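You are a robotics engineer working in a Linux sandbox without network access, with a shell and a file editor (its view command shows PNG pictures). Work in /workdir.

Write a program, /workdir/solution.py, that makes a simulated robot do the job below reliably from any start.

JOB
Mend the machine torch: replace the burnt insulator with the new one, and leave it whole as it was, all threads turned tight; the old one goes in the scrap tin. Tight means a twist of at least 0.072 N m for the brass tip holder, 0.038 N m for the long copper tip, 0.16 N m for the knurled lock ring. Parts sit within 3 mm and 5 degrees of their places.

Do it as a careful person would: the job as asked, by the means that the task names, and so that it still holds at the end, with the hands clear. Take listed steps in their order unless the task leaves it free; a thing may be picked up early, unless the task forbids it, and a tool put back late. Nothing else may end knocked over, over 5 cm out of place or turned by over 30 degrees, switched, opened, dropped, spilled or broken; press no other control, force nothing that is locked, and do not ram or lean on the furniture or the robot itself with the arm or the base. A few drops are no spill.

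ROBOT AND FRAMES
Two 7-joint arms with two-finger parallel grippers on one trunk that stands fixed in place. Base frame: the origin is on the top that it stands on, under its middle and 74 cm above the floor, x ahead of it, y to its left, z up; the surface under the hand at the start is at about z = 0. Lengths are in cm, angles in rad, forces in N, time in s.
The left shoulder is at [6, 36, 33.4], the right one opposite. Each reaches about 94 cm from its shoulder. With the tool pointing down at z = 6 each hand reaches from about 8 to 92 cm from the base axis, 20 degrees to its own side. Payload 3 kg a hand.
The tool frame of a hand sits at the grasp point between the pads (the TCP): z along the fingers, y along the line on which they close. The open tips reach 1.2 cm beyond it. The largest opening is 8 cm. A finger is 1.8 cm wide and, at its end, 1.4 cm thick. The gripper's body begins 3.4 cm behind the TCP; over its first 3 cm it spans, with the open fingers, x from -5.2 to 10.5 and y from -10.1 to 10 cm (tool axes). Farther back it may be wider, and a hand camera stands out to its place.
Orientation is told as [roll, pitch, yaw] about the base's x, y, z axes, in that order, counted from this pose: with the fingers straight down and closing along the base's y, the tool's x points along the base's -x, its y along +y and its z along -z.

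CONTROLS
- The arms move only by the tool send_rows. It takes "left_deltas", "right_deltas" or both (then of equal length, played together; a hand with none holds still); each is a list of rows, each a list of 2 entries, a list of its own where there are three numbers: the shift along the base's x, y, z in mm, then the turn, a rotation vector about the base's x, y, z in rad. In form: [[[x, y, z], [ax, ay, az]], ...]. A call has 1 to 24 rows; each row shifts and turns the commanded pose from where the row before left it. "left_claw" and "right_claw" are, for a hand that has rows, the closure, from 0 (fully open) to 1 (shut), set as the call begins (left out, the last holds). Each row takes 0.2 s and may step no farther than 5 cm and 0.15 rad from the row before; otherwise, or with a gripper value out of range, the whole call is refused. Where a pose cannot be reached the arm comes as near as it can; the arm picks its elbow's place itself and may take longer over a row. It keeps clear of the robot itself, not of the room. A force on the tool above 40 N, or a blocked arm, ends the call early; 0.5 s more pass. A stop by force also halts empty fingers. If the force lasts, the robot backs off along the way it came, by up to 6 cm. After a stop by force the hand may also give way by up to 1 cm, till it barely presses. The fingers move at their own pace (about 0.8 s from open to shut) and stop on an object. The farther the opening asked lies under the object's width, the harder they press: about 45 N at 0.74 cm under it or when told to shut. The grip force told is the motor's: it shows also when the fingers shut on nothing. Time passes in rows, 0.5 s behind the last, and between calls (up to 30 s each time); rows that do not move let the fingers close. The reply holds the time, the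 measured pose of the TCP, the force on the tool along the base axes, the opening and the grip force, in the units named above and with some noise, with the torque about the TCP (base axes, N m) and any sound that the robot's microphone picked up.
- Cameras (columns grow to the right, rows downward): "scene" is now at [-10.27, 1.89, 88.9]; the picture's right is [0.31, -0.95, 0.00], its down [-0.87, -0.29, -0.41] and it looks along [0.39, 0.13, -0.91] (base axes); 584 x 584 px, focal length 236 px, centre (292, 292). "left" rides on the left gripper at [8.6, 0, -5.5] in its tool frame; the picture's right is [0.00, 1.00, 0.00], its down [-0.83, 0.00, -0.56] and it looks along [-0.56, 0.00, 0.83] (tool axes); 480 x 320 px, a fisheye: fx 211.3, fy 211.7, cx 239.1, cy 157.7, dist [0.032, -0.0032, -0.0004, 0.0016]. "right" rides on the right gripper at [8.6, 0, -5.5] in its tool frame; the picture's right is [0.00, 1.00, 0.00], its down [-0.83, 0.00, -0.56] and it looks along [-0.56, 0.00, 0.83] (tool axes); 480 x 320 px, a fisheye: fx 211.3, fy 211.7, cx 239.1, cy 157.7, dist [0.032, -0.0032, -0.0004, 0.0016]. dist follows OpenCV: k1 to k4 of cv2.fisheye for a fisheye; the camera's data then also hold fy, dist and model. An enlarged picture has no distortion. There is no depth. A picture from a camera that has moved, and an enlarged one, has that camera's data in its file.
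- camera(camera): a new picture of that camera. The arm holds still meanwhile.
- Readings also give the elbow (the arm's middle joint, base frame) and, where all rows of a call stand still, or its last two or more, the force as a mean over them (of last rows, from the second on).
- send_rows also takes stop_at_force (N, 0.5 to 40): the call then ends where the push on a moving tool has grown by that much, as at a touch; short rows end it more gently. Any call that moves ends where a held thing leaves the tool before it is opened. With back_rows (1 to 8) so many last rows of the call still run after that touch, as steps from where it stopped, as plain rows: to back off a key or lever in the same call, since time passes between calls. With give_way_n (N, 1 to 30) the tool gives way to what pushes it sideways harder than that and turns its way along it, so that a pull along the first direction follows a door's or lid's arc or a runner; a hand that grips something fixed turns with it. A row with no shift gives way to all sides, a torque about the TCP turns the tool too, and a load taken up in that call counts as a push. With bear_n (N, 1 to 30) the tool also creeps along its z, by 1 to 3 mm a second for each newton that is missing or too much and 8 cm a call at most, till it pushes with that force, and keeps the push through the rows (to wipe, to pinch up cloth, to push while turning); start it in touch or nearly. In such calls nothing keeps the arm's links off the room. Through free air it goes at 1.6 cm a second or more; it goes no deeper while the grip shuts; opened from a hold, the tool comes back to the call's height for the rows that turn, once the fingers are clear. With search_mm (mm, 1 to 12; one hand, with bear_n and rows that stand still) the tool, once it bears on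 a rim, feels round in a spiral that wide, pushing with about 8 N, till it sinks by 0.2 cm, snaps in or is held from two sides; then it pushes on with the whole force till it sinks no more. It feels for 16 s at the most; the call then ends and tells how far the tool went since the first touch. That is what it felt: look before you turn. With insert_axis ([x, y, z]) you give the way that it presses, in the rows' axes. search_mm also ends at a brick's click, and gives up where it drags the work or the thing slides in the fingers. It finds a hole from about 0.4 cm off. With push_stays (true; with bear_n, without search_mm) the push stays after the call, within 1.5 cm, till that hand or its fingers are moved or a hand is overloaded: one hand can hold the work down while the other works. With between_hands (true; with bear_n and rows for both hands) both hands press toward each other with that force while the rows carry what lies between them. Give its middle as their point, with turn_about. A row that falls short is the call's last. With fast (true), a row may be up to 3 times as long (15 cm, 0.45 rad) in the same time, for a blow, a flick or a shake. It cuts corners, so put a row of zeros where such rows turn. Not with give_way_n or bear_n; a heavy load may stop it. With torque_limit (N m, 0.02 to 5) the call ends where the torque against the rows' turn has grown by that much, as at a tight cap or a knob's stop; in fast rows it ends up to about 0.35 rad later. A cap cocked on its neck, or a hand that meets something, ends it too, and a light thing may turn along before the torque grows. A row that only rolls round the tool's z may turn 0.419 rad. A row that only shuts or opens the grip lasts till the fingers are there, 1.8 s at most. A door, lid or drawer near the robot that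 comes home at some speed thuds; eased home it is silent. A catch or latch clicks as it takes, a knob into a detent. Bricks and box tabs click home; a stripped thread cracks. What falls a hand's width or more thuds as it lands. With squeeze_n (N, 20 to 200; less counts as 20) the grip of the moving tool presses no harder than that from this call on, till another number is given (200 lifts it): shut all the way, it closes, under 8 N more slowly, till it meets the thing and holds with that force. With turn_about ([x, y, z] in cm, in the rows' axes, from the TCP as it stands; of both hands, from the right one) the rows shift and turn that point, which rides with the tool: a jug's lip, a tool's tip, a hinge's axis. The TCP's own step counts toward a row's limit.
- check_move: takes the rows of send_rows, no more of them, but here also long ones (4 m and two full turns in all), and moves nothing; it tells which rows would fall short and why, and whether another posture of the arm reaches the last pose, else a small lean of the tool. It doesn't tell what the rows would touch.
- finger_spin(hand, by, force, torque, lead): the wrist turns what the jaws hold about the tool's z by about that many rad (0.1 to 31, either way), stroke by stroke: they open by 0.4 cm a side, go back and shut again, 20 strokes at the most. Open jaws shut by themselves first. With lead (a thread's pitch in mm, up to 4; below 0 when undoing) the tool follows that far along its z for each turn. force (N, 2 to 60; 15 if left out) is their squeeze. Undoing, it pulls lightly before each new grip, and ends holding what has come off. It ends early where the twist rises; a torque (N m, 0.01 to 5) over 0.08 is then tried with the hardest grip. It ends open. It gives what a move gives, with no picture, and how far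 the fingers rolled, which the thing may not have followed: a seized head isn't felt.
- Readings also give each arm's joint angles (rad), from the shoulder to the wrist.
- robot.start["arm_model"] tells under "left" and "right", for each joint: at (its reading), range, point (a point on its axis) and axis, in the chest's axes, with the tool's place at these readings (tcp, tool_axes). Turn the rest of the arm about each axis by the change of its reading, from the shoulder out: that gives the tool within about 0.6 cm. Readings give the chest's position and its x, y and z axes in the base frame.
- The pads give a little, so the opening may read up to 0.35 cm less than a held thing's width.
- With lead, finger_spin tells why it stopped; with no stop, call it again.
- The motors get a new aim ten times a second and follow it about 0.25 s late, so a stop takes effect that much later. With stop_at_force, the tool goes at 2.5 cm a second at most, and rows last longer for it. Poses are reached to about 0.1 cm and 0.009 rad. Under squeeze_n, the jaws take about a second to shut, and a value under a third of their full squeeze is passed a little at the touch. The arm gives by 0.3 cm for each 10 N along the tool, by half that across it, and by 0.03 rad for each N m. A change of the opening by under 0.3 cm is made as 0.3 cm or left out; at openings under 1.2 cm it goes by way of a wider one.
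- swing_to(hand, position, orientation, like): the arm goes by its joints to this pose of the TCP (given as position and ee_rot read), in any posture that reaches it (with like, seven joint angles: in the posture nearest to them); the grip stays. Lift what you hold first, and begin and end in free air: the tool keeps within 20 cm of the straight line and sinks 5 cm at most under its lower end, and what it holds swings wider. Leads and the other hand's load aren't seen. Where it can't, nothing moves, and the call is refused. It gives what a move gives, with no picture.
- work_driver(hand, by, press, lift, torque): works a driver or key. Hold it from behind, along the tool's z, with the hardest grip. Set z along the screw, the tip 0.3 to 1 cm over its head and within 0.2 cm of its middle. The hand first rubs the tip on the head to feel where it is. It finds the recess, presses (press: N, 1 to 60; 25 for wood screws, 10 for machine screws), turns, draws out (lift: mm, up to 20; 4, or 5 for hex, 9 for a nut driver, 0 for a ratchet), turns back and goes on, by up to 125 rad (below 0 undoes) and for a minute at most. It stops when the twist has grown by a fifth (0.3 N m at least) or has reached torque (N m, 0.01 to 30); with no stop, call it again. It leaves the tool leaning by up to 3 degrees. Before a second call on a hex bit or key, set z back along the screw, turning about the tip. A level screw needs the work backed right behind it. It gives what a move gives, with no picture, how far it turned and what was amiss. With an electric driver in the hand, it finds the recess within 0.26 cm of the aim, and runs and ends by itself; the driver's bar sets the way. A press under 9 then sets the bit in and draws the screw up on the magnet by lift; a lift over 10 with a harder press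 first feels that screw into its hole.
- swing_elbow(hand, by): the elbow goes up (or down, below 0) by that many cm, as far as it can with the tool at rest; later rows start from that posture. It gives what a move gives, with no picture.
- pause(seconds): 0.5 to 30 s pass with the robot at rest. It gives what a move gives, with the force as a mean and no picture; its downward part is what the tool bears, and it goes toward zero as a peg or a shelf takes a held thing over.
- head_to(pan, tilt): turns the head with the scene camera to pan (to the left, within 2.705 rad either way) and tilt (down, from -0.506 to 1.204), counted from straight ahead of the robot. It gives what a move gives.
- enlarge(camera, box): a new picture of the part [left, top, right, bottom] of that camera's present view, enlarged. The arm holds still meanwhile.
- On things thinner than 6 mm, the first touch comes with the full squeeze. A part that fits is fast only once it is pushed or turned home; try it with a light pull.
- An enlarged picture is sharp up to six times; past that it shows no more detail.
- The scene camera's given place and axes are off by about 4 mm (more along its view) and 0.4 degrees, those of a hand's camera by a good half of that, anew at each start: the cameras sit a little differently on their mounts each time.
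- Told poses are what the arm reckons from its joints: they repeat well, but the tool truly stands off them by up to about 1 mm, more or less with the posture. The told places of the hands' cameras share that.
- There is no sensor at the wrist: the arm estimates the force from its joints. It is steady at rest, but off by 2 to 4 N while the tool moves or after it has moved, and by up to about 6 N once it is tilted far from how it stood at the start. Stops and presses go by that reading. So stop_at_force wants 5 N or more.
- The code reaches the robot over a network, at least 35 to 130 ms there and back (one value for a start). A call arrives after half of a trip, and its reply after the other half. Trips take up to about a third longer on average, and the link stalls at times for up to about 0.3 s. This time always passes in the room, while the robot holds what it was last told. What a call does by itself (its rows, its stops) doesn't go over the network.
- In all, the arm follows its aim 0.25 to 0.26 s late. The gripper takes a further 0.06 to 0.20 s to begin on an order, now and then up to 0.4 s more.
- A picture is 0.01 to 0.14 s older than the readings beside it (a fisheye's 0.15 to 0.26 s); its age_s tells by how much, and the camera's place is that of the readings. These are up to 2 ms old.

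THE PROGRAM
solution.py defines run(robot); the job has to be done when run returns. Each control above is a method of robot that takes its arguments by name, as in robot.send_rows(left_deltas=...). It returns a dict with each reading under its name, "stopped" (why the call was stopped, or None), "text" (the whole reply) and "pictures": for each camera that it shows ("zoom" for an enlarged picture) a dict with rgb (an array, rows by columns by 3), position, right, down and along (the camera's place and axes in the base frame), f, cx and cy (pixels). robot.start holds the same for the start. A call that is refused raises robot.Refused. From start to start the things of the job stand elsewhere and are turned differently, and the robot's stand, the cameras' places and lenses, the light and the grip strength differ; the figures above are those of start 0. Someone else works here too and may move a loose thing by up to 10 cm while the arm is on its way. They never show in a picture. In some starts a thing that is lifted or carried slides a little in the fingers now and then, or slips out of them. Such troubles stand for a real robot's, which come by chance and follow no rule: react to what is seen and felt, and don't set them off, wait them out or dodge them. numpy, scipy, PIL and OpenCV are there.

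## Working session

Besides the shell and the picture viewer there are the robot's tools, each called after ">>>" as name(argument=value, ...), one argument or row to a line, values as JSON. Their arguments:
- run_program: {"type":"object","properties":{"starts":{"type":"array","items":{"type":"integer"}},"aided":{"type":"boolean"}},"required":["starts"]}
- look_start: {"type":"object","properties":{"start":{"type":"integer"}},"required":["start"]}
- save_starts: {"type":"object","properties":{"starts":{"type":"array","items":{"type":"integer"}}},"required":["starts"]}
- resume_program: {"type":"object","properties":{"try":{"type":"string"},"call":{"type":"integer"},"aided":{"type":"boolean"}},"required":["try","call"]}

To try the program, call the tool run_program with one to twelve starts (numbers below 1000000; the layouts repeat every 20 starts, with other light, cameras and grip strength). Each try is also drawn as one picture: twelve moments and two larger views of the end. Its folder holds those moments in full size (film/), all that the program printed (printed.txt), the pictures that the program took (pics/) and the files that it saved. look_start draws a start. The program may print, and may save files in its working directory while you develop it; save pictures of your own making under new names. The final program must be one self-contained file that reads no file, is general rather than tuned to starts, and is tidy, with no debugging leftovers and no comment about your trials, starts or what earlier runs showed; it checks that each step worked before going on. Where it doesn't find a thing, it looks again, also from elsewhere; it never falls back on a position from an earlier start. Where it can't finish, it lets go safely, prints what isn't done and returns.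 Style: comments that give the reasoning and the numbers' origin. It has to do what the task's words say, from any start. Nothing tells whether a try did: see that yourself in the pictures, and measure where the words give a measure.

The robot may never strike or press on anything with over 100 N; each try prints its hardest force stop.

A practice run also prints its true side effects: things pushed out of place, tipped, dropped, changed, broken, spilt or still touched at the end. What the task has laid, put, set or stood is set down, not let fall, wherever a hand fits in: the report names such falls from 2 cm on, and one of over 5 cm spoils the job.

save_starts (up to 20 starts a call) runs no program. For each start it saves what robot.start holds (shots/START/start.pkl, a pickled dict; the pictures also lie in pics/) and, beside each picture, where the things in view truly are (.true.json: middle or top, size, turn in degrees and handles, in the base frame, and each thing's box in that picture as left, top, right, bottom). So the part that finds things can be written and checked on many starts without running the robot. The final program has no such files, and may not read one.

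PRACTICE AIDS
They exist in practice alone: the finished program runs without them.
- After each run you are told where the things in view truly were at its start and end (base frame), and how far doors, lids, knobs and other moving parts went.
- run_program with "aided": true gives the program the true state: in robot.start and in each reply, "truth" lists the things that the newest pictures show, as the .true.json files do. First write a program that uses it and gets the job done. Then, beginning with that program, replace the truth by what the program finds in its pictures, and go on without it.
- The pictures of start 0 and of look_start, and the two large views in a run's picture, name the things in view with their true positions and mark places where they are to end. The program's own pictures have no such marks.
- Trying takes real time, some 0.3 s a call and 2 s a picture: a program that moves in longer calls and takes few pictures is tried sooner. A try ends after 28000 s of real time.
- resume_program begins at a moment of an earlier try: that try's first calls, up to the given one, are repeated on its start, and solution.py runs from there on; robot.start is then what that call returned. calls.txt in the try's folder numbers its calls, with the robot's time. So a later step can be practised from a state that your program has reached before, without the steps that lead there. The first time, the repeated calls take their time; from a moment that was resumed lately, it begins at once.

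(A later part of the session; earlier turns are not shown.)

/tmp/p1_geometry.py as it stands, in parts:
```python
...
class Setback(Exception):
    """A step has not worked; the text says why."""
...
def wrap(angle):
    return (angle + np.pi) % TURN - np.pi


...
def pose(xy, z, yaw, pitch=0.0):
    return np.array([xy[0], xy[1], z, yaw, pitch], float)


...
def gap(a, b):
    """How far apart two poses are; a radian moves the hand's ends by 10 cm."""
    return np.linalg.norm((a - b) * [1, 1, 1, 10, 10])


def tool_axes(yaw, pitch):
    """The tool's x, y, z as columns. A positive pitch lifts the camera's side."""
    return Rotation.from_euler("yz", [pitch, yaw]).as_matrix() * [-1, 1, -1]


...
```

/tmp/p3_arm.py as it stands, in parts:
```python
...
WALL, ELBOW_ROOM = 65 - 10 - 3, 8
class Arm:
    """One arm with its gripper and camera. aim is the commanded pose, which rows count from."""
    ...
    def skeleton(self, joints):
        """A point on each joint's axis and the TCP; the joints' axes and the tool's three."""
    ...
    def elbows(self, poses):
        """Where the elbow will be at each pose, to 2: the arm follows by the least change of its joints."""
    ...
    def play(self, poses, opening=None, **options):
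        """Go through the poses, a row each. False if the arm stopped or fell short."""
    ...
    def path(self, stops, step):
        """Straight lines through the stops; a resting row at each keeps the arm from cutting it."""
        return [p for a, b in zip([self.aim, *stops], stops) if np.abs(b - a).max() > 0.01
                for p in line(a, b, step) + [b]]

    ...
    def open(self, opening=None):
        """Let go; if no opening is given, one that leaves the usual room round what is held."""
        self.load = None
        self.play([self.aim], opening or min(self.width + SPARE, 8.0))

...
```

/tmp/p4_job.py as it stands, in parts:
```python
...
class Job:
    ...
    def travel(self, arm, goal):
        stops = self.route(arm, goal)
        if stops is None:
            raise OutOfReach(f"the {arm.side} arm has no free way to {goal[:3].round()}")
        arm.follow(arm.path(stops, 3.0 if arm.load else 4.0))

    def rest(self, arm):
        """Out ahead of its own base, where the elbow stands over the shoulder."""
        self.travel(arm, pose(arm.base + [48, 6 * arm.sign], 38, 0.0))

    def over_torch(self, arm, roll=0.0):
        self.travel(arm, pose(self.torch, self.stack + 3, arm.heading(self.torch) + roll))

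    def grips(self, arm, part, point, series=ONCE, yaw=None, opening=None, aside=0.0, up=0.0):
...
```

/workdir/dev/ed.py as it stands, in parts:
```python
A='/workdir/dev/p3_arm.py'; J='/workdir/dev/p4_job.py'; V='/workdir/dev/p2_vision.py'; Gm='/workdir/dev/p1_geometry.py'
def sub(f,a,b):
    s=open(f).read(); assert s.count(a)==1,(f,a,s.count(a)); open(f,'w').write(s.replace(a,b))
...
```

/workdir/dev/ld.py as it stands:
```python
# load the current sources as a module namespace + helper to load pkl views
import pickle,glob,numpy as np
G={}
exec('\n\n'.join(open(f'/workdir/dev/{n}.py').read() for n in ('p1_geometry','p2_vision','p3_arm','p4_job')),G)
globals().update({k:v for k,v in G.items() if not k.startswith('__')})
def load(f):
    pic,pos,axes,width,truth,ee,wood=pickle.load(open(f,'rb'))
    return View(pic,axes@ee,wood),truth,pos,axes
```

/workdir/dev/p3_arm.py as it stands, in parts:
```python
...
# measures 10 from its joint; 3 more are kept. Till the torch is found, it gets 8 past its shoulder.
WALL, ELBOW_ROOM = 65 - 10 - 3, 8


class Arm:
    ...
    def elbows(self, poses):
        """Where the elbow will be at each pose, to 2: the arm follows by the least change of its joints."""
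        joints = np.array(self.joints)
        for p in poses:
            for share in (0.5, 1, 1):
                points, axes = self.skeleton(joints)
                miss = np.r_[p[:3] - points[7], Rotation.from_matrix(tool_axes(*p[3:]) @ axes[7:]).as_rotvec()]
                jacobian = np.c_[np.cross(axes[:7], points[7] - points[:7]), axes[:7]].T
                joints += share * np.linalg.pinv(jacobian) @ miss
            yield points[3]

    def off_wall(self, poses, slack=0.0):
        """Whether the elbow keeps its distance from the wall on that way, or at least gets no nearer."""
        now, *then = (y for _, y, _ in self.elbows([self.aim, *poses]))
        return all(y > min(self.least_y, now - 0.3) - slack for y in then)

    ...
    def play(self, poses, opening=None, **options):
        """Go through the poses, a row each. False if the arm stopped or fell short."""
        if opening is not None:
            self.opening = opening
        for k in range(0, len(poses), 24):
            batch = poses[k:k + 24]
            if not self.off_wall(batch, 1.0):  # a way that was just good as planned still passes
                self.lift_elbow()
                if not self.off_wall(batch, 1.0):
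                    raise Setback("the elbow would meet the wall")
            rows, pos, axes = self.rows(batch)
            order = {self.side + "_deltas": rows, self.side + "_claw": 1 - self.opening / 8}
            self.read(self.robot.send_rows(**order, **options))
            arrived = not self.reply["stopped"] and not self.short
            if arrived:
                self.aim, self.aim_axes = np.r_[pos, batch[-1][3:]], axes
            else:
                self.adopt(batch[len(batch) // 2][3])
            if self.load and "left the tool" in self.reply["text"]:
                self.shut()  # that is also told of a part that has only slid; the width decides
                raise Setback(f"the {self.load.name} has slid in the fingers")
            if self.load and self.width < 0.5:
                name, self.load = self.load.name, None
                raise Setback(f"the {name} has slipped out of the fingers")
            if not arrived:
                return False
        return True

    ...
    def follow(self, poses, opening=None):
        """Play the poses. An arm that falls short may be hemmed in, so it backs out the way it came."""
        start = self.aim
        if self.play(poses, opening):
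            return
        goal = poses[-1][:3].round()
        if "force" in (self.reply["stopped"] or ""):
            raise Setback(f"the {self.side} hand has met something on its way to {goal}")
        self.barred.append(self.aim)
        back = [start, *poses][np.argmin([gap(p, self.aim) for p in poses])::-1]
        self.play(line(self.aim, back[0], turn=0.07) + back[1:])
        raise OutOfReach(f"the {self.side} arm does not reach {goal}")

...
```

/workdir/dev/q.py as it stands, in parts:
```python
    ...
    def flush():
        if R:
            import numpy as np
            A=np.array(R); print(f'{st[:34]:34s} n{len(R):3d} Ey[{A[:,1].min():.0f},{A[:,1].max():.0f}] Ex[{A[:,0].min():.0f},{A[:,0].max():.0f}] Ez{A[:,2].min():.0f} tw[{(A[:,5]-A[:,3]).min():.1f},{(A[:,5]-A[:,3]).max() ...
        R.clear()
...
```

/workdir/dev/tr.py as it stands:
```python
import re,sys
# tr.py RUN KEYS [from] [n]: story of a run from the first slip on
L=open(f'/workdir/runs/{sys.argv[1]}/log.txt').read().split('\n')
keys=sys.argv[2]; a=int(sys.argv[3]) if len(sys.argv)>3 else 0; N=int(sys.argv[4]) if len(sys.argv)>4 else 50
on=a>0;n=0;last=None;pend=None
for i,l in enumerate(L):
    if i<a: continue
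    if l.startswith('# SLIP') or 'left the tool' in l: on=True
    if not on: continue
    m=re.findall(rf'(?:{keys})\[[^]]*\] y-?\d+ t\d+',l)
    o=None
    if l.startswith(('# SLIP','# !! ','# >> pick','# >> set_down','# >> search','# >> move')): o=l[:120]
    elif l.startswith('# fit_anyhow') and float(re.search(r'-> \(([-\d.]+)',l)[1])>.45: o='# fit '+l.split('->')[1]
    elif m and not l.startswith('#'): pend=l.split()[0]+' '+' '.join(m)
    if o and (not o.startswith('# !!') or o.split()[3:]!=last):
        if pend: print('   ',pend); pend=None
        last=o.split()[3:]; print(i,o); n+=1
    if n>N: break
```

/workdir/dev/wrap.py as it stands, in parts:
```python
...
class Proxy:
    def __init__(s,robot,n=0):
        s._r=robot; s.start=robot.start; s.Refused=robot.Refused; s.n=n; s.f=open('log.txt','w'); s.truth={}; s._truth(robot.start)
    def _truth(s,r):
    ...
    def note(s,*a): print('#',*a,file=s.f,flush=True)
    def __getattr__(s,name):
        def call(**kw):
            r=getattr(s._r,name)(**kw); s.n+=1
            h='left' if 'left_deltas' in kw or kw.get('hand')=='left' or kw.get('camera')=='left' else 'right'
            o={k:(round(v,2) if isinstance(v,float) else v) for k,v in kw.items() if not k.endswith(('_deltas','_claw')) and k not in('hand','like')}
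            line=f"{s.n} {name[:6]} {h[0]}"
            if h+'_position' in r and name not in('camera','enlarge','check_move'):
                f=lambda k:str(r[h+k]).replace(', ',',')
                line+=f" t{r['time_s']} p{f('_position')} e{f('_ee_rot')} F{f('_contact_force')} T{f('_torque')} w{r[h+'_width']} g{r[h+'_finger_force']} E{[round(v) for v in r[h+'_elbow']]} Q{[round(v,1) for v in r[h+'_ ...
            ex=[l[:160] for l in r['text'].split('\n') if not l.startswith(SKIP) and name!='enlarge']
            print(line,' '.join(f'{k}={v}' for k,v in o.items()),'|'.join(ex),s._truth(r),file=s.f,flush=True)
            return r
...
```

```bash
cd /workdir && cat dev/ed.py; python - <<'E'
import sys; sys.path.insert(0,'/workdir/dev')
from ed import *
sub(A,'''WALL, ELBOW_ROOM = 65 - 10 - 3, 8
''','''WALL, ELBOW_ROOM = 65 - 10 - 3, 8
SWIVEL = 15.0  # how far the robot may swing an elbow aside, as a call begins, to spare a joint its stop
''')
sub(A,'''        """Where the elbow will be at each pose, to 2: the arm follows by the least change of its joints."""
        joints = np.array(self.joints)
''','''        """The least y that the elbow may have at each pose, to 2. The arm follows by the least
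        change of its joints, unless that takes one of them past its stop."""
        joints, stops = np.array(self.joints), np.array(self.model["range"]) + [-0.02, 0.02]
''')
sub(A,'''            yield points[3]
''','''            yield points[3, 1] - SWIVEL * np.any(joints != np.clip(joints, *stops.T))
''')
sub(A,'''        now, *then = (y for _, y, _ in self.elbows([self.aim, *poses]))
''','''        now, *then = self.elbows([self.aim, *poses])
''')
sub(A,'''        for k in range(0, len(poses), 24):
            batch = poses[k:k + 24]
''','''        while poses:
            # Near the wall the calls are short, so the robot swings no elbow there for a far pose.
            size = 4 if self.reply[self.side + "_elbow"][1] < self.least_y + SWIVEL else 24
            batch, poses = poses[:size], poses[size:]
''')
sub(A,'''        if "force" in (self.reply["stopped"] or ""):
            raise Setback(f"the {self.side} hand has met something on its way to {goal}")
        self.barred.append(self.aim)
''','''        if "force" in (self.reply["stopped"] or ""):
            raise Setback(f"the {self.side} hand has met something on its way to {goal}")
        self.barred.append(self.aim if gap(self.aim, start) > 3 else poses[-1])
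''')
sub(J,'''        """Out ahead of its own base, where the elbow stands over the shoulder."""
        self.travel(arm, pose(arm.base + [48, 6 * arm.sign], 38, 0.0))
''','''        """Out ahead of its own base, where the elbow stands over the shoulder."""
        for ahead, out in ((48, 6), (50, 0), (43, 3)):
            with contextlib.suppress(OutOfReach):
                return self.travel(arm, pose(arm.base + [ahead, out * arm.sign], 38, 0.0))
        raise Setback(f"the {arm.side} arm finds no way back from the work")
''')
E
grep -n "elbows" dev/*.py; grep -n "\.play(" dev/p*.py | cut -c1-170
```

```text
A='/workdir/dev/p3_arm.py'; J='/workdir/dev/p4_job.py'; V='/workdir/dev/p2_vision.py'; Gm='/workdir/dev/p1_geometry.py'
def sub(f,a,b):
    s=open(f).read(); assert s.count(a)==1,(f,a,s.count(a)); open(f,'w').write(s.replace(a,b))
def span(f,a,b,new):
    s=open(f).read(); assert s.count(a)==1,(a,s.count(a)); i=s.index(a); j=s.index(b,i+1); open(f,'w').write(s[:i]+new+s[j:])
dev/hooks.py:34:        if not r: robot.note('WALL',short(self.aim),short(poses[-1]),round(min(e[1] for e in self.elbows(poses)),1),round(self.least_y,1))
dev/hooks.py:39:        E=np.array(list(self.elbows(poses))); r=play(self,poses,*a,**k)
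dev/p3_arm.py:76:    def elbows(self, poses):
dev/p3_arm.py:90:        now, *then = self.elbows([self.aim, *poses])
dev/p3_arm.py:152:        if self.play(poses, opening):
dev/p3_arm.py:159:        self.play(line(self.aim, back[0], turn=0.07) + back[1:])
dev/p3_arm.py:175:            self.play([self.aim, *line(self.aim, goal, 0.4), goal], opening, stop_at_force=force)
dev/p3_arm.py:184:        self.play([self.aim], 0.0, squeeze_n=squeeze)
dev/p3_arm.py:189:        self.play([self.aim], opening or min(self.width + SPARE, 8.0))
dev/p3_arm.py:214:        self.play(next(filter(self.off_wall, (self.path([raised(self.aim, z)], 3.0) for z in heights))))
dev/p4_job.py:485:        arm.play([raised(held, held[2] + 0.3)] * 2)
dev/p4_job.py:487:        arm.play([held])
dev/p4_job.py:501:            arm.play(thread.sweep(self.torch, ends, z, stroke * thread.lead))
dev/p4_job.py:523:            arm.play(poses[:quick])
dev/p4_job.py:526:                if not arm.play([p]):
dev/p4_job.py:593:            arm.play(HOLDER_THREAD.sweep(self.torch, ends, arm.aim[2], -0.08))
dev/p4_job.py:618:        arm.play(line(arm.aim, arm.aim - [0, 0, 0, 0.4, 0], turn=0.05))
dev/p4_job.py:651:        arm.play(arm.path([raised(arm.aim, z)], 2.5))  # or as far as the arm gets
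```

```bash
cd /workdir && python - <<'E'
import sys; sys.path.insert(0,'/workdir/dev')
from ed import *
sub(A,'''            # Near the wall the calls are short, so the robot swings no elbow there for a far pose.
            size = 4 if self.reply[self.side + "_elbow"][1] < self.least_y + SWIVEL else 24
            batch, poses = poses[:size], poses[size:]
''','''            # Near the wall a call goes 15 at most, lest the robot swing the elbow there for a far pose.
            most = 15 if self.reply[self.side + "_elbow"][1] < self.least_y + SWIVEL else np.inf
            batch = list(itertools.takewhile(lambda p: np.linalg.norm(p[:3] - self.aim[:3]) < most, poses[:24]))
            poses = poses[len(batch):]
''')
H='/workdir/dev/hooks.py'
sub(H,"round(min(e[1] for e in self.elbows(poses)),1)","round(min(self.elbows(poses)),1)")
sub(H,'''        E=np.array(list(self.elbows(poses))); r=play(self,poses,*a,**k)
        if r and len(poses):
            err=np.linalg.norm(E[-1]-self.reply[self.side+'_elbow'])
            if err>1.5 or E[:,1].min()<self.least_y+3: robot.note('ELBOW',self.side[0],'err',round(err,1),'margin',round(E[:,1].min()-self.least_y,1),len(poses))
        return r
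    Arm.play=pl
''','''        E=np.array(list(self.elbows(poses))); r=play(self,poses,*a,**k)
        if r and len(poses) and self.side=='right':
            err=E[-1]-self.reply[self.side+'_elbow'][1]
            if abs(err)>1.5 or E.min()<self.least_y+3: robot.note('ELBOW',self.side[0],'err',round(err,1),'margin',round(E.min()-self.least_y,1),len(poses))
        return r
    Arm.play=pl
    rows=Arm.rows; rec=open('moves.pk','wb'); last={}
    def rw(self,poses):
        last['p']=(self.side,self.aim,np.array(poses),list(self.joints),self.least_y); return rows(self,poses)
    Arm.rows=rw
    def sent(kw,r,t0):
        s=last['p'][0]
        pickle.dump((robot.n,*last['p'],r[s+'_joint angles'],r[s+'_elbow'],r['time_s']-t0,r['stopped'],'stop_at_force' in kw,'out of reach' in r['text']),rec); rec.flush()
    robot.sent=sent
    pickle.dump((robot.start['arm_model'],robot.start['chest position']),rec)
''')
W='/workdir/dev/wrap.py'
sub(W,"s.truth={}; s._truth","s.truth={}; s.t=0; s.sent=None; s._truth")
sub(W,"            h='left' if","            if name=='send_rows' and s.sent: s.sent(kw,r,s.t)\n            s.t=r.get('time_s',s.t)\n            h='left' if")
E
dev/build.sh dev; sed -n 74,135p dev/p3_arm.py
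```

```text
        return points + self.robot.start["chest position"], axes

    def elbows(self, poses):
        """The least y that the elbow may have at each pose, to 2. The arm follows by the least
        change of its joints, unless that takes one of them past its stop."""
        joints, stops = np.array(self.joints), np.array(self.model["range"]) + [-0.02, 0.02]
        for p in poses:
            for share in (0.5, 1, 1):
                points, axes = self.skeleton(joints)
                miss = np.r_[p[:3] - points[7], Rotation.from_matrix(tool_axes(*p[3:]) @ axes[7:]).as_rotvec()]
                jacobian = np.c_[np.cross(axes[:7], points[7] - points[:7]), axes[:7]].T
                joints += share * np.linalg.pinv(jacobian) @ miss
            yield points[3, 1] - SWIVEL * np.any(joints != np.clip(joints, *stops.T))

    def off_wall(self, poses, slack=0.0):
        """Whether the elbow keeps its distance from the wall on that way, or at least gets no nearer."""
        now, *then = self.elbows([self.aim, *poses])
        return all(y > min(self.least_y, now - 0.3) - slack for y in then)

    def rows(self, poses):
        """Rows through the poses, rounded as the robot rounds them, and where they lead."""
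        pos, axes, rows = self.aim[:3], self.aim_axes, []
        for p in poses:
            shift = np.round((p[:3] - pos) * 10, 1)
            turn = np.round(Rotation.from_matrix(tool_axes(*p[3:]) @ axes.T).as_rotvec(), 3)
            turn *= np.abs(turn).max() > 0.0015  # a resting row stays one
            pos, axes = pos + shift / 10, Rotation.from_rotvec(turn).as_matrix() @ axes
            rows.append([shift.tolist(), turn.tolist()])
        return rows, pos, axes

    def can(self, stops):
        """Whether the arm can follow straight lines through the stops."""
        lines = list(zip([self.aim, *stops], stops))
        barred = [q for q in self.barred if gap(q, self.aim) > 3]  # it has to get away from one
        if any(gap(p, q) < 2.5 for q in barred for a, b in lines for p in line(a, b, 2.0)):
            return False
        poses = [p for a, b in lines for p in line(a, b, 99, 2.0)]
        reply = self.robot.check_move(**{self.side + "_deltas": self.rows(poses)[0]})
        return "fall short" not in reply["text"] and self.off_wall(self.path(stops, 4.0))

    def play(self, poses, opening=None, **options):
        """Go through the poses, a row each. False if the arm stopped or fell short."""
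        if opening is not None:
            self.opening = opening
        while poses:
            # Near the wall a call goes 15 at most, lest the robot swing the elbow there for a far pose.
            most = 15 if self.reply[self.side + "_elbow"][1] < self.least_y + SWIVEL else np.inf
            batch = list(itertools.takewhile(lambda p: np.linalg.norm(p[:3] - self.aim[:3]) < most, poses[:24]))
            poses = poses[len(batch):]
            if not self.off_wall(batch, 1.0):  # a way that was just good as planned still passes
                self.lift_elbow()
                if not self.off_wall(batch, 1.0):
                    raise Setback("the elbow would meet the wall")
            rows, pos, axes = self.rows(batch)
            order = {self.side + "_deltas": rows, self.side + "_claw": 1 - self.opening / 8}
            self.read(self.robot.send_rows(**order, **options))
            arrived = not self.reply["stopped"] and not self.short
            if arrived:
                self.aim, self.aim_axes = np.r_[pos, batch[-1][3:]], axes
            else:
                self.adopt(batch[len(batch) // 2][3])
            if self.load and "left the tool" in self.reply["text"]:
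```

>>> run_program(
  starts=[44],
  aided=true,
)

```text
start 44: the program ran to its end; ended at 1181 s after 677 calls; force stops 0; side effects: none; picture: runs/046_start44/film.png
truly, at the start (base frame, cm): new insulator middle [16.3, 5.0, 0.5], turned 64.0 degrees; long copper nozzle middle [32.0, 8.0, 9.8], turned -90.0 degrees; long copper tip middle [32.0, 8.0, 12.5], turned -90.0 degrees; knurled lock ring middle [32.0, 8.0, 5.4], turned -90.0 degrees; scrap tin top [26.5, 26.5, 0.4], turned -70.0 degrees; torch leaflet middle [55.2, 3.8, 13.3], turned -93.0 degrees; scrap tin middle [26.5, 26.5, 1.5], turned -70.0 degrees; mug middle [66.0, 56.0, 4.8], turned 50.0 degrees
truly, at the end (base frame, cm): gas diffuser middle [32.1, 8.0, 8.8], turned 175.0 degrees; long copper nozzle middle [32.0, 8.0, 9.8], turned 180.0 degrees; brass tip holder middle [32.0, 8.0, 10.7], turned -116.0 degrees; long copper tip middle [32.0, 8.0, 12.5], turned -116.0 degrees; knurled lock ring middle [32.0, 8.0, 5.4], turned -175.0 degrees; burnt insulator middle [26.7, 26.8, 0.9], turned -97.0 degrees; scrap tin top [26.5, 26.5, 0.4], turned -70.0 degrees; mug middle [66.0, 56.0, 4.8], turned 50.0 degrees
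The torch is mended and tight, and the burnt insulator is in the tin.
```

>>> run_program(
  starts=[4,8,24,28,48,64,68,84,88,18,19,38],
  aided=true,
)

```text
start 4: the program ran to its end; ended at 1649 s after 1217 calls; force stops 0; side effects: none; picture: runs/047_start4/film.png
truly, at the start (base frame, cm): new insulator middle [16.3, 5.0, 0.5], turned 64.0 degrees; long copper nozzle middle [32.0, 8.0, 9.8], turned -90.0 degrees; long copper tip middle [32.0, 8.0, 12.5], turned -90.0 degrees; knurled lock ring middle [32.0, 8.0, 5.4], turned -90.0 degrees; scrap tin top [26.5, 26.5, 0.4], turned -70.0 degrees; torch leaflet middle [55.2, 3.8, 13.3], turned -93.0 degrees; mug middle [66.0, 56.0, 4.8], turned 50.0 degrees; scrap tin middle [26.5, 26.5, 1.5], turned -70.0 degrees
truly, at the end (base frame, cm): new insulator middle [32.0, 8.0, 7.5], turned -118.0 degrees; gas diffuser middle [32.0, 8.0, 8.8], turned 42.0 degrees; long copper nozzle middle [37.0, -5.0, 4.4], turned -104.0 degrees; brass tip holder middle [45.4, 11.1, 1.4], turned -103.0 degrees; long copper tip middle [46.7, 11.6, 2.6], turned -103.0 degrees; knurled lock ring middle [37.0, -5.1, 0.9], turned -100.0 degrees; burnt insulator middle [26.5, 27.0, 0.9], turned -98.0 degrees; scrap tin top [26.5, 26.5, 0.4], turned -70.0 degrees; mug middle [66.0, 56.0, 4.8], turned 50.0 degrees
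Stopped, as the fingers do not find the tip holder. Not done: fit the tip holder, tighten the tip holder, tighten the tip, fit the nozzle, tighten the lock ring, clear the hands.

start 8: the program ran to its end; ended at 1090 s after 584 calls; force stops 0; side effects: none; picture: runs/047_start8/film.png
truly, at the start (base frame, cm): new insulator middle [33.6, -18.9, 0.5], turned 87.0 degrees; long copper nozzle middle [32.0, 8.0, 9.8], turned -90.0 degrees; long copper tip middle [32.0, 8.0, 12.5], turned -90.0 degrees; knurled lock ring middle [32.0, 8.0, 5.4], turned -90.0 degrees; scrap tin top [36.0, 23.0, 0.4], turned -121.0 degrees; torch leaflet middle [62.1, 13.0, 13.3], turned -102.0 degrees; mug middle [66.0, 56.0, 4.8], turned 50.0 degrees; scrap tin middle [36.0, 23.0, 1.5], turned -121.0 degrees
truly, at the end (base frame, cm): new insulator middle [32.0, 8.0, 7.5], turned 39.0 degrees; long copper nozzle middle [32.0, 8.0, 9.8], turned -178.0 degrees; long copper tip middle [32.0, 8.0, 12.5], turned 27.0 degrees; knurled lock ring middle [32.0, 8.0, 5.4], turned -128.0 degrees; burnt insulator middle [36.2, 23.0, 0.9], turned -21.0 degrees; scrap tin top [36.0, 23.0, 0.4], turned -121.0 degrees; mug middle [66.0, 56.0, 4.8], turned 50.0 degrees; torch leaflet middle [62.1, 13.0, 13.3], turned -102.0 degrees
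The torch is mended and tight, and the burnt insulator is in the tin.

start 24: the program ran to its end; ended at 1283 s after 726 calls; force stops 0; side effects: none; picture: runs/047_start24/film.png
truly, at the start (base frame, cm): new insulator middle [16.3, 5.0, 0.5], turned 64.0 degrees; long copper nozzle middle [32.0, 8.0, 9.8], turned -90.0 degrees; long copper tip middle [32.0, 8.0, 12.5], turned -90.0 degrees; knurled lock ring middle [32.0, 8.0, 5.4], turned -90.0 degrees; scrap tin top [26.5, 26.5, 0.4], turned -70.0 degrees; torch leaflet middle [55.2, 3.8, 13.3], turned -93.0 degrees; scrap tin middle [26.5, 26.5, 1.5], turned -70.0 degrees
truly, at the end (base frame, cm): new insulator middle [32.0, 8.1, 7.5], turned -124.0 degrees; gas diffuser middle [32.0, 8.0, 8.8], turned 167.0 degrees; long copper nozzle middle [32.0, 8.0, 9.8], turned -180.0 degrees; brass tip holder middle [32.0, 8.0, 10.7], turned -153.0 degrees; long copper tip middle [32.0, 8.0, 12.5], turned -153.0 degrees; knurled lock ring middle [32.0, 8.0, 5.4], turned -179.0 degrees; burnt insulator middle [26.6, 26.7, 0.9], turned -100.0 degrees; scrap tin top [26.5, 26.5, 0.4], turned -70.0 degrees; mug middle [66.0, 56.0, 4.8], turned 50.0 degrees
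The torch is mended and tight, and the burnt insulator is in the tin.

start 28: the program ran to its end; ended at 1331 s after 972 calls; force stops 0; side effects: none; picture: runs/047_start28/film.png
truly, at the start (base frame, cm): new insulator middle [33.6, -18.9, 0.5], turned 87.0 degrees; long copper nozzle middle [32.0, 8.0, 9.8], turned -90.0 degrees; long copper tip middle [32.0, 8.0, 12.5], turned -90.0 degrees; knurled lock ring middle [32.0, 8.0, 5.4], turned -90.0 degrees; scrap tin top [36.0, 23.0, 0.4], turned -121.0 degrees; torch leaflet middle [62.1, 13.0, 13.3], turned -102.0 degrees; mug middle [66.0, 56.0, 4.8], turned 50.0 degrees
truly, at the end (base frame, cm): new insulator middle [33.6, -18.9, 0.5], turned 87.0 degrees; gas diffuser middle [39.9, -5.0, 0.8], turned 172.0 degrees; long copper nozzle middle [18.1, 11.0, 4.4], turned -95.0 degrees; brass tip holder middle [31.9, -6.0, 1.1], turned -48.0 degrees; long copper tip middle [31.9, -6.0, 3.0], turned -48.0 degrees; knurled lock ring middle [18.1, 11.0, 0.9], turned -52.0 degrees; burnt insulator middle [36.1, 15.1, 0.5], turned -71.0 degrees; scrap tin top [36.1, 23.2, 0.4], turned -120.0 degrees; mug middle [66.0, 56.0, 4.8], turned 50.0 degrees; torch leaflet middle [62.1, 13.0, 13.3], turned -102.0 degrees
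Stopped, as the right hand cannot get at the burnt insulator. Not done: scrap the burnt insulator, fit the new insulator, fit the gas diffuser, fit the tip holder, tighten the tip holder, tighten the tip, fit the nozzle, tighten the lock ring, clear the hands.

start 48: the program ran to its end; ended at 1036 s after 546 calls; force stops 0; side effects: none; picture: runs/047_start48/film.png
truly, at the start (base frame, cm): new insulator middle [33.6, -18.9, 0.5], turned 87.0 degrees; long copper nozzle middle [32.0, 8.0, 9.8], turned -90.0 degrees; long copper tip middle [32.0, 8.0, 12.5], turned -90.0 degrees; knurled lock ring middle [32.0, 8.0, 5.4], turned -90.0 degrees; scrap tin top [36.0, 23.0, 0.4], turned -121.0 degrees; torch leaflet middle [62.1, 13.0, 13.3], turned -102.0 degrees; scrap tin middle [36.0, 23.0, 1.5], turned -121.0 degrees; mug middle [66.0, 56.0, 4.8], turned 50.0 degrees
truly, at the end (base frame, cm): new insulator middle [32.0, 8.0, 7.5], turned 39.0 degrees; long copper nozzle middle [32.0, 8.0, 9.8], turned 180.0 degrees; long copper tip middle [32.0, 8.0, 12.5], turned 26.0 degrees; knurled lock ring middle [32.0, 8.0, 5.4], turned -134.0 degrees; burnt insulator middle [35.8, 23.0, 0.9], turned -33.0 degrees; scrap tin top [36.0, 23.0, 0.4], turned -121.0 degrees; mug middle [66.0, 56.0, 4.8], turned 50.0 degrees; torch leaflet middle [62.1, 13.0, 13.3], turned -102.0 degrees
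The torch is mended and tight, and the burnt insulator is in the tin.

start 64: the program ran to its end; ended at 1268 s after 681 calls; force stops 0; side effects: tr burnt was dropped, not set down; picture: runs/047_start64/film.png
truly, at the start (base frame, cm): new insulator middle [16.3, 5.0, 0.5], turned 64.0 degrees; long copper nozzle middle [32.0, 8.0, 9.8], turned -90.0 degrees; long copper tip middle [32.0, 8.0, 12.5], turned -90.0 degrees; knurled lock ring middle [32.0, 8.0, 5.4], turned -90.0 degrees; scrap tin top [26.5, 26.5, 0.4], turned -70.0 degrees; torch leaflet middle [55.2, 3.8, 13.3], turned -93.0 degrees; scrap tin middle [26.5, 26.5, 1.5], turned -70.0 degrees
truly, at the end (base frame, cm): new insulator middle [32.0, 8.0, 7.5], turned -12.0 degrees; long copper nozzle middle [32.0, 8.0, 9.8], turned 180.0 degrees; long copper tip middle [32.0, 8.0, 12.5], turned -153.0 degrees; knurled lock ring middle [32.0, 8.0, 5.4], turned -177.0 degrees; burnt insulator middle [26.3, 26.6, 0.9], turned -99.0 degrees; scrap tin top [26.5, 26.5, 0.4], turned -70.0 degrees; mug middle [66.0, 56.0, 4.8], turned 50.0 degrees
The torch is mended and tight, and the burnt insulator is in the tin.

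start 68: the program ran to its end; ended at 774 s after 509 calls; force stops 0; side effects: tr burnt was dropped, not set down; picture: runs/047_start68/film.png
truly, at the start (base frame, cm): new insulator middle [33.6, -18.9, 0.5], turned 87.0 degrees; long copper nozzle middle [32.0, 8.0, 9.8], turned -90.0 degrees; long copper tip middle [32.0, 8.0, 12.5], turned -90.0 degrees; knurled lock ring middle [32.0, 8.0, 5.4], turned -90.0 degrees; scrap tin top [36.0, 23.0, 0.4], turned -121.0 degrees; torch leaflet middle [62.1, 13.0, 13.3], turned -102.0 degrees; scrap tin middle [36.0, 23.0, 1.5], turned -121.0 degrees; mug middle [66.0, 56.0, 4.8], turned 50.0 degrees
truly, at the end (base frame, cm): new insulator middle [33.6, -18.9, 0.5], turned 87.0 degrees; gas diffuser middle [37.9, -4.9, 0.8], turned -84.0 degrees; long copper nozzle middle [18.1, 11.0, 4.4], turned -96.0 degrees; brass tip holder middle [31.2, -13.0, 0.8], turned -26.0 degrees; long copper tip middle [30.3, -14.6, 0.8], turned -26.0 degrees; knurled lock ring middle [18.1, 11.0, 0.9], turned -36.0 degrees; burnt insulator middle [33.9, 15.5, 0.5], turned -62.0 degrees; scrap tin top [36.0, 23.0, 0.4], turned -121.0 degrees; mug middle [66.0, 56.0, 4.8], turned 50.0 degrees; torch leaflet middle [62.1, 13.0, 13.3], turned -102.0 degrees
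Stopped, as the right hand cannot get at the burnt insulator. Not done: scrap the burnt insulator, fit the new insulator, fit the gas diffuser, fit the tip holder, tighten the tip holder, tighten the tip, fit the nozzle, tighten the lock ring, clear the hands.

start 84: the program ran to its end; ended at 1257 s after 739 calls; force stops 0; side effects: tr burnt was dropped, not set down; picture: runs/047_start84/film.png
truly, at the start (base frame, cm): new insulator middle [16.3, 5.0, 0.5], turned 64.0 degrees; long copper nozzle middle [32.0, 8.0, 9.8], turned -90.0 degrees; knurled lock ring middle [32.0, 8.0, 5.4], turned -90.0 degrees; scrap tin top [26.5, 26.5, 0.4], turned -70.0 degrees; torch leaflet middle [55.2, 3.8, 13.3], turned -93.0 degrees; mug middle [66.0, 56.0, 4.8], turned 50.0 degrees; scrap tin middle [26.5, 26.5, 1.5], turned -70.0 degrees
truly, at the end (base frame, cm): new insulator middle [32.0, 8.0, 7.5], turned -124.0 degrees; long copper nozzle middle [32.0, 8.0, 9.8], turned 179.0 degrees; knurled lock ring middle [32.0, 8.0, 5.4], turned -173.0 degrees; burnt insulator middle [26.3, 26.3, 0.9], turned -100.0 degrees; scrap tin top [26.5, 26.5, 0.4], turned -70.0 degrees; mug middle [66.0, 56.0, 4.8], turned 50.0 degrees
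The torch is mended and tight, and the burnt insulator is in the tin.

start 88: the program ran to its end; ended at 1486 s after 901 calls; force stops 0; side effects: none; picture: runs/047_start88/film.png
truly, at the start (base frame, cm): new insulator middle [33.6, -18.9, 0.5], turned 87.0 degrees; long copper nozzle middle [32.0, 8.0, 9.8], turned -90.0 degrees; long copper tip middle [32.0, 8.0, 12.5], turned -90.0 degrees; knurled lock ring middle [32.0, 8.0, 5.4], turned -90.0 degrees; scrap tin top [36.0, 23.0, 0.4], turned -121.0 degrees; torch leaflet middle [62.1, 13.0, 13.3], turned -102.0 degrees; mug middle [66.0, 56.0, 4.8], turned 50.0 degrees
truly, at the end (base frame, cm): gas diffuser middle [32.0, 8.0, 8.8], turned 180.0 degrees; long copper nozzle middle [32.0, 8.0, 9.8], turned -174.0 degrees; brass tip holder middle [32.0, 8.0, 10.7], turned 116.0 degrees; long copper tip middle [32.0, 8.0, 12.5], turned 116.0 degrees; knurled lock ring middle [32.0, 8.0, 5.4], turned -142.0 degrees; burnt insulator middle [36.4, 23.1, 0.9], turned -34.0 degrees; scrap tin top [36.0, 23.0, 0.4], turned -121.0 degrees; mug middle [66.0, 56.0, 4.8], turned 50.0 degrees; torch leaflet middle [62.1, 13.0, 13.3], turned -102.0 degrees
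The torch is mended and tight, and the burnt insulator is in the tin.

start 18: the program ran to its end; ended at 1596 s after 954 calls; force stops 0; side effects: none; picture: runs/047_start18/film.png
truly, at the start (base frame, cm): new insulator middle [22.4, -12.4, 0.5], turned 76.0 degrees; long copper nozzle middle [27.0, 3.0, 9.8], turned -90.0 degrees; long copper tip middle [27.0, 3.0, 12.5], turned -90.0 degrees; knurled lock ring middle [27.0, 3.0, 5.4], turned -90.0 degrees; scrap tin top [25.4, 32.1, 0.4], turned -53.0 degrees; torch leaflet middle [53.9, -10.0, 13.3], turned -75.0 degrees; mug middle [61.0, 51.0, 4.8], turned 50.0 degrees
truly, at the end (base frame, cm): new insulator middle [27.0, 3.0, 7.5], turned 125.0 degrees; gas diffuser middle [27.0, 2.9, 8.8], turned -88.0 degrees; long copper nozzle middle [27.0, 3.0, 9.8], turned 104.0 degrees; brass tip holder middle [27.0, 3.0, 10.7], turned 173.0 degrees; knurled lock ring middle [27.0, 3.0, 5.4], turned 104.0 degrees; burnt insulator middle [25.0, 32.0, 0.9], turned -54.0 degrees; scrap tin top [25.4, 32.1, 0.4], turned -53.0 degrees; mug middle [61.0, 51.0, 4.8], turned 50.0 degrees; torch leaflet middle [53.9, -10.0, 13.3], turned -75.0 degrees
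The torch is mended and tight, and the burnt insulator is in the tin.

start 19: the program ran to its end; ended at 1306 s after 758 calls; force stops 0; side effects: none; picture: runs/047_start19/film.png
truly, at the start (base frame, cm): new insulator middle [29.6, -14.7, 0.5], turned -78.0 degrees; long copper nozzle middle [27.0, 3.0, 9.8], turned -90.0 degrees; long copper tip middle [27.0, 3.0, 12.5], turned -90.0 degrees; knurled lock ring middle [27.0, 3.0, 5.4], turned -90.0 degrees; scrap tin top [29.7, 19.4, 0.4], turned -85.0 degrees; torch leaflet middle [50.2, 14.6, 13.3], turned -85.0 degrees
truly, at the end (base frame, cm): gas diffuser middle [27.0, 3.0, 8.8], turned 57.0 degrees; long copper nozzle middle [27.0, 3.0, 9.8], turned 180.0 degrees; brass tip holder middle [27.0, 3.0, 10.7], turned 161.0 degrees; knurled lock ring middle [27.0, 3.0, 5.4], turned -161.0 degrees; burnt insulator middle [29.8, 19.7, 0.9], turned -104.0 degrees; scrap tin top [29.7, 19.4, 0.4], turned -85.0 degrees; mug middle [61.0, 51.0, 4.8], turned 50.0 degrees; torch leaflet middle [50.2, 14.6, 13.3], turned -85.0 degrees
The torch is mended and tight, and the burnt insulator is in the tin.

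start 38: the program ran to its end; ended at 1412 s after 831 calls; force stops 0; side effects: none; picture: runs/047_start38/film.png
truly, at the start (base frame, cm): new insulator middle [22.4, -12.4, 0.5], turned 76.0 degrees; long copper nozzle middle [27.0, 3.0, 9.8], turned -90.0 degrees; long copper tip middle [27.0, 3.0, 12.5], turned -90.0 degrees; knurled lock ring middle [27.0, 3.0, 5.4], turned -90.0 degrees; scrap tin top [25.4, 32.1, 0.4], turned -53.0 degrees; torch leaflet middle [53.9, -10.0, 13.3], turned -75.0 degrees; mug middle [61.0, 51.0, 4.8], turned 50.0 degrees; scrap tin middle [25.4, 32.1, 1.5], turned -53.0 degrees
truly, at the end (base frame, cm): gas diffuser middle [27.0, 3.0, 8.8], turned 89.0 degrees; long copper nozzle middle [27.0, 3.0, 9.8], turned 179.0 degrees; brass tip holder middle [27.0, 3.0, 10.7], turned 112.0 degrees; long copper tip middle [27.0, 3.0, 12.5], turned 112.0 degrees; knurled lock ring middle [27.0, 3.0, 5.4], turned -156.0 degrees; burnt insulator middle [25.4, 32.1, 0.9], turned -35.0 degrees; scrap tin top [25.4, 32.1, 0.4], turned -53.0 degrees; mug middle [61.0, 51.0, 4.8], turned 50.0 degrees; torch leaflet middle [53.9, -10.0, 13.3], turned -75.0 degrees
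The torch is mended and tight, and the burnt insulator is in the tin.
```

```bash
cd /workdir; grep -l "leant\|blocked\|hardest press" runs/04[67]*/log.txt; grep -c WALL runs/047*/log.txt | tr '\n' ' '; grep -H "meet the wall" runs/047*/log.txt | head; cat > /tmp/mv.py <<'E'
import sys,pickle,glob; sys.path.insert(0,'/workdir/dev')
from ld import *
np.set_printoptions(precision=2,suppress=True,linewidth=170)
class R: pass
def moves(run):
    f=open(run+'/moves.pk','rb'); model,chest=pickle.load(f); out=[]
    while True:
        try: out.append(pickle.load(f))
        except EOFError: break
    arms={}
    for s in model:
        a=Arm.__new__(Arm); a.model=model[s]; a.robot=R(); a.robot.start={'chest position':chest}; arms[s]=a
    return arms,out
def pred(arm,q,poses,lam=0.0,w=1.0):
    joints=np.array(q,float); out=[]
    for p in poses:
        for share in (0.5,1,1):
            points,axes=arm.skeleton(joints)
            miss=np.r_[(p[:3]-points[7])/100,w*Rotation.from_matrix(tool_axes(*p[3:])@axes[7:]).as_rotvec()]
            J=np.c_[np.cross(axes[:7],points[7]-points[:7])/100,w*axes[:7]].T
            joints+=share*J.T@np.linalg.solve(J@J.T+(lam**2+1e-12)*np.eye(6),miss)
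        out.append(np.r_[joints,points[3]])
    return np.array(out)
if __name__=='__main__':
  for run in sorted(glob.glob('/workdir/runs/04[67]*')):
    arms,M=moves(run); ymin=99
    for n,side,aim,poses,q0,ly,q1,E,dt,stopped,saf,short in M:
        if side!='right': continue
        ymin=min(ymin,E[1]-ly)
        if stopped or short or len(poses)<3: continue
        P=pred(arms[side],q0,poses); rng=np.array(arms[side].model['range'])
        over=np.maximum(P[:,:7]-rng[:,1],rng[:,0]-P[:,:7]).max(0)
        err=np.linalg.norm(P[-1,7:]-E)
        if err>3 or over.max()>0: print(run[-11:],n,'rows',len(poses),'dt %.1f'%dt,'err %.1f'%err,'dy %.1f'%(E[1]-P[-1,8]),'over q%d %.2f'%(over.argmax()+1,over.max()),'margin %.0f'%(E[1]-ly),'q6min %.2f'%np.abs(P[:,5]).min(),np.array(q0),np.array(q1))
    print(run[-11:],'least margin %.1f'%ymin)
E
python /tmp/mv.py | cut -c1-220
```

```text
runs/047_start18/log.txt:0 runs/047_start19/log.txt:0 runs/047_start24/log.txt:6 runs/047_start28/log.txt:0 runs/047_start38/log.txt:0 runs/047_start4/log.txt:0 runs/047_start48/log.txt:0 runs/047_start64/log.txt:6 runs/047_start68/log.txt:17 runs/047_start8/log.txt:0 runs/047_start84/log.txt:0 runs/047_start88/log.txt:14 046_start44 least margin 1.8
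047_start18 least margin 7.4
047_start19 least margin 8.2
047_start24 least margin 2.3
047_start28 least margin 0.3
047_start38 least margin 7.9
/047_start4 least margin 1.4
047_start48 least margin 3.0
047_start64 least margin 2.0
047_start68 least margin 0.0
/047_start8 least margin 3.9
047_start84 least margin 3.4
047_start88 least margin -1.6
```

```bash
cd /workdir && python dev/tr.py 047_start4 'hol' 0 200 | tail -60 | cut -c1-150
```

```text
280 # SLIP gas diffuser [32.  8. 15.  1.  0.]
283 # !! set_down Setback the gas diffuser has slipped out of the fingers
309 # >> search gas
    241 hol[21.0,-1.0,1.1] y-106 t0
322 # fit  (0.57,[23.7,19.16,0.95],[-1.0,0.05,-0.0],gas)
348 # fit  (0.59,[23.66,19.18,0.95],[-1.0,0.03,-0.0],gas)
373 # fit  (0.58,[23.5,18.82,0.95],[-1.0,0.05,-0.0],gas)
432 # fit  (0.50,[23.55,18.96,0.95],[-1.0,0.05,-0.0],gas)
454 # fit  (0.51,[21.8,19.04,0.95],[1.0,-0.02,-0.0],gas)
501 # >> set_down r [26.52,26.92,1.8,0.86,0.0]
518 # >> pick r new L[16.15,5.18,1.4,2.64,0.0]
548 # >> move gas r
629 # >> pick r gas ([22.86,19.2,1.35,0.76,0.0]) (0.60,2.83)
642 # >> set_down r [18.0,11.0,1.35,1.98,0.0]
645 # SLIP gas diffuser [19.6 13.7 11.8  1.6  0. ]
648 # !! set_down Setback the gas diffuser has slipped out of the fingers
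678 # >> search gas
689 # fit  (0.58,[18.88,12.45,0.95],[0.66,0.75,-0.0],gas)
715 # fit  (0.73,[18.9,12.48,0.95],[0.7,0.72,-0.0],gas)
717 # >> move gas r
724 # >> pick r gas ([19.46,13.05,1.35,3.94,0.0]) (1.60,2.10)
732 # !! pick Setback the fingers do not find the gas diffuser
760 # >> search gas
773 # fit  (0.49,[24.58,6.12,0.95],[-0.54,-0.84,-0.0],gas)
798 # fit  (0.57,[23.65,4.91,0.95],[0.62,0.78,-0.0],gas)
823 # fit  (0.55,[23.48,4.5,0.95],[0.6,0.8,-0.0],gas)
851 # fit  (0.56,[23.6,4.67,0.95],[0.55,0.84,-0.0],gas)
885 # fit  (0.66,[24.37,5.97,0.95],[-0.54,-0.84,-0.0],gas)
887 # >> move gas r
896 # >> pick r gas ([23.94,5.3,1.35,1.0,0.0]) (1.60,2.10)
916 # >> set_down r [40.0,-23.0,1.75,-1.07,0.96]
927 # >> search gas
939 # fit  (0.65,[40.26,-22.74,0.0],[0.0,0.0,1.0],gas)
944 # >> pick r gas L[40.26,-22.74,1.45,-0.15,0.0]
984 # >> pick r tip L[21.0,-1.0,1.5,-0.27,0.0]
    593 hol[32.1,8.0,16.6] y-121 t0
1001 # SLIP tip holder [32.  8. 17.  1.  0.]
    594 hol[45.4,11.1,1.4] y-103 t48
1004 # !! put_on Setback the tip holder has slipped out of the fingers
1031 # >> search tip
1128 # !! undo Setback the fingers do not find the tip holder
1153 # >> search tip
1254 # !! undo Setback the fingers do not find the tip holder
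1279 # >> search tip
1376 # !! undo Setback the fingers do not find the tip holder
1401 # >> search tip
1496 # !! undo Setback the fingers do not find the tip holder
1521 # >> search tip
1616 # !! undo Setback the fingers do not find the tip holder
1641 # >> search tip
1739 # !! undo Setback the fingers do not find the tip holder
1764 # >> search tip
1861 # !! undo Setback the fingers do not find the tip holder
```

```bash
cd /workdir && grep -n -B7 -A4 "E\[[-0-9]*,-4[5-9]" runs/047_start88/log.txt | sed 's/F\[[^]]*\] T\[[^]]*\]//' | cut -c1-170 | head -60; grep -h WALL runs/047_start{24,68,88}/log.txt | sort | uniq -c | sort -rn | head -20
```

```text
792-559 check_ r  every row is in reach 
793-# WALL [21.01,-1.06,20.42,1.95,1.03] [56.0,-36.0,38.0,0.0,0.0] -49.5 -44.1
794-560 check_ r  every row is in reach 
795-# WALL [21.01,-1.06,20.42,1.95,1.03] [56.0,-36.0,38.0,0.0,0.0] -44.5 -44.1
796-561 check_ r  every row is in reach 
797-# WALL [21.01,-1.06,20.42,1.95,1.03] [56.0,-36.0,38.0,0.0,0.0] -48.4 -44.1
798-562 check_ r  every row is in reach 
799:563 send_r r t945.2 p[55.94,-36.05,38.04] e[0.0,-0.001,-0.002]  w1.4 g0.3 E[9,-46,64] Q[-2.0,0.4,2.1,2.1,-0.3,1.2,0.3]   
800-# ELBOW r err 2.6 margin 0.9 20
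801-# >> lift_elbow
802-564 swing_ r t946.2 p[55.94,-36.02,38.03] e[0.0,-0.001,0.0]  w1.4 g0.2 E[9,-44,65] Q[-2.1,0.3,2.2,2.1,-0.3,1.2,0.2] by=20 right hand out of reach, approached as far a
803-# >> untwist
      4 # WALL [24.0,4.0,36.0,-0.0,0.0] [54.0,-42.0,38.0,0.0,0.0] -43.8 -43.8
      2 # WALL [24.0,4.0,36.0,-0.0,0.0] [54.0,-42.0,38.0,0.0,0.0] -44.8 -43.8
      2 # WALL [24.0,4.0,36.0,-0.0,0.0] [54.0,-42.0,38.0,0.0,0.0] -44.6 -43.8
      2 # WALL [24.0,4.0,36.0,-0.0,0.0] [54.0,-42.0,38.0,0.0,0.0] -43.9 -43.8
      2 # WALL [24.0,4.0,36.0,-0.0,0.0] [54.0,-42.0,38.0,-0.0,0.0] -43.8 -43.8
      1 # WALL [24.0,4.0,36.0,-0.0,0.0] [54.0,-42.0,38.0,0.0,0.0] -44.5 -43.8
      1 # WALL [24.0,4.0,36.0,-0.0,0.0] [54.0,-42.0,38.0,0.0,0.0] -44.2 -43.8
      1 # WALL [24.0,4.0,36.0,-0.0,0.0] [54.0,-42.0,38.0,-0.0,0.0] -44.8 -43.8
      1 # WALL [24.0,4.0,36.0,-0.0,0.0] [54.0,-42.0,38.0,-0.0,0.0] -44.6 -43.8
      1 # WALL [24.0,4.0,36.0,-0.0,0.0] [54.0,-42.0,38.0,-0.0,0.0] -43.9 -43.8
      1 # WALL [24.0,4.0,36.0,-0.0,0.0] [20.14,1.07,7.55,1.84,-0.52] -47.6 -44.2
      1 # WALL [24.0,4.0,36.0,-0.0,0.0] [20.14,1.07,7.55,1.84,-0.52] -45.4 -44.2
      1 # WALL [24.0,4.0,36.0,-0.0,0.0] [20.14,1.07,7.55,1.84,-0.52] -44.9 -44.2
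      1 # WALL [24.0,4.0,36.0,-0.0,0.0] [20.14,1.07,1.64,1.84,-0.52] -47.6 -44.2
      1 # WALL [24.0,4.0,36.0,-0.0,0.0] [20.14,1.07,1.64,1.84,-0.52] -45.4 -44.2
      1 # WALL [24.0,4.0,36.0,-0.0,0.0] [20.14,1.07,1.64,1.84,-0.52] -45.3 -44.2
      1 # WALL [21.01,-1.07,20.34,1.95,1.03] [54.0,-42.0,38.0,0.0,0.0] -56.5 -44.1
      1 # WALL [21.01,-1.07,20.34,1.95,1.03] [54.0,-42.0,38.0,0.0,0.0] -56.3 -44.1
      1 # WALL [21.01,-1.07,20.34,1.95,1.03] [54.0,-42.0,38.0,0.0,0.0] -55.6 -44.1
      1 # WALL [21.01,-1.07,20.34,1.95,1.03] [54.0,-42.0,38.0,0.0,0.0] -54.2 -44.1
```

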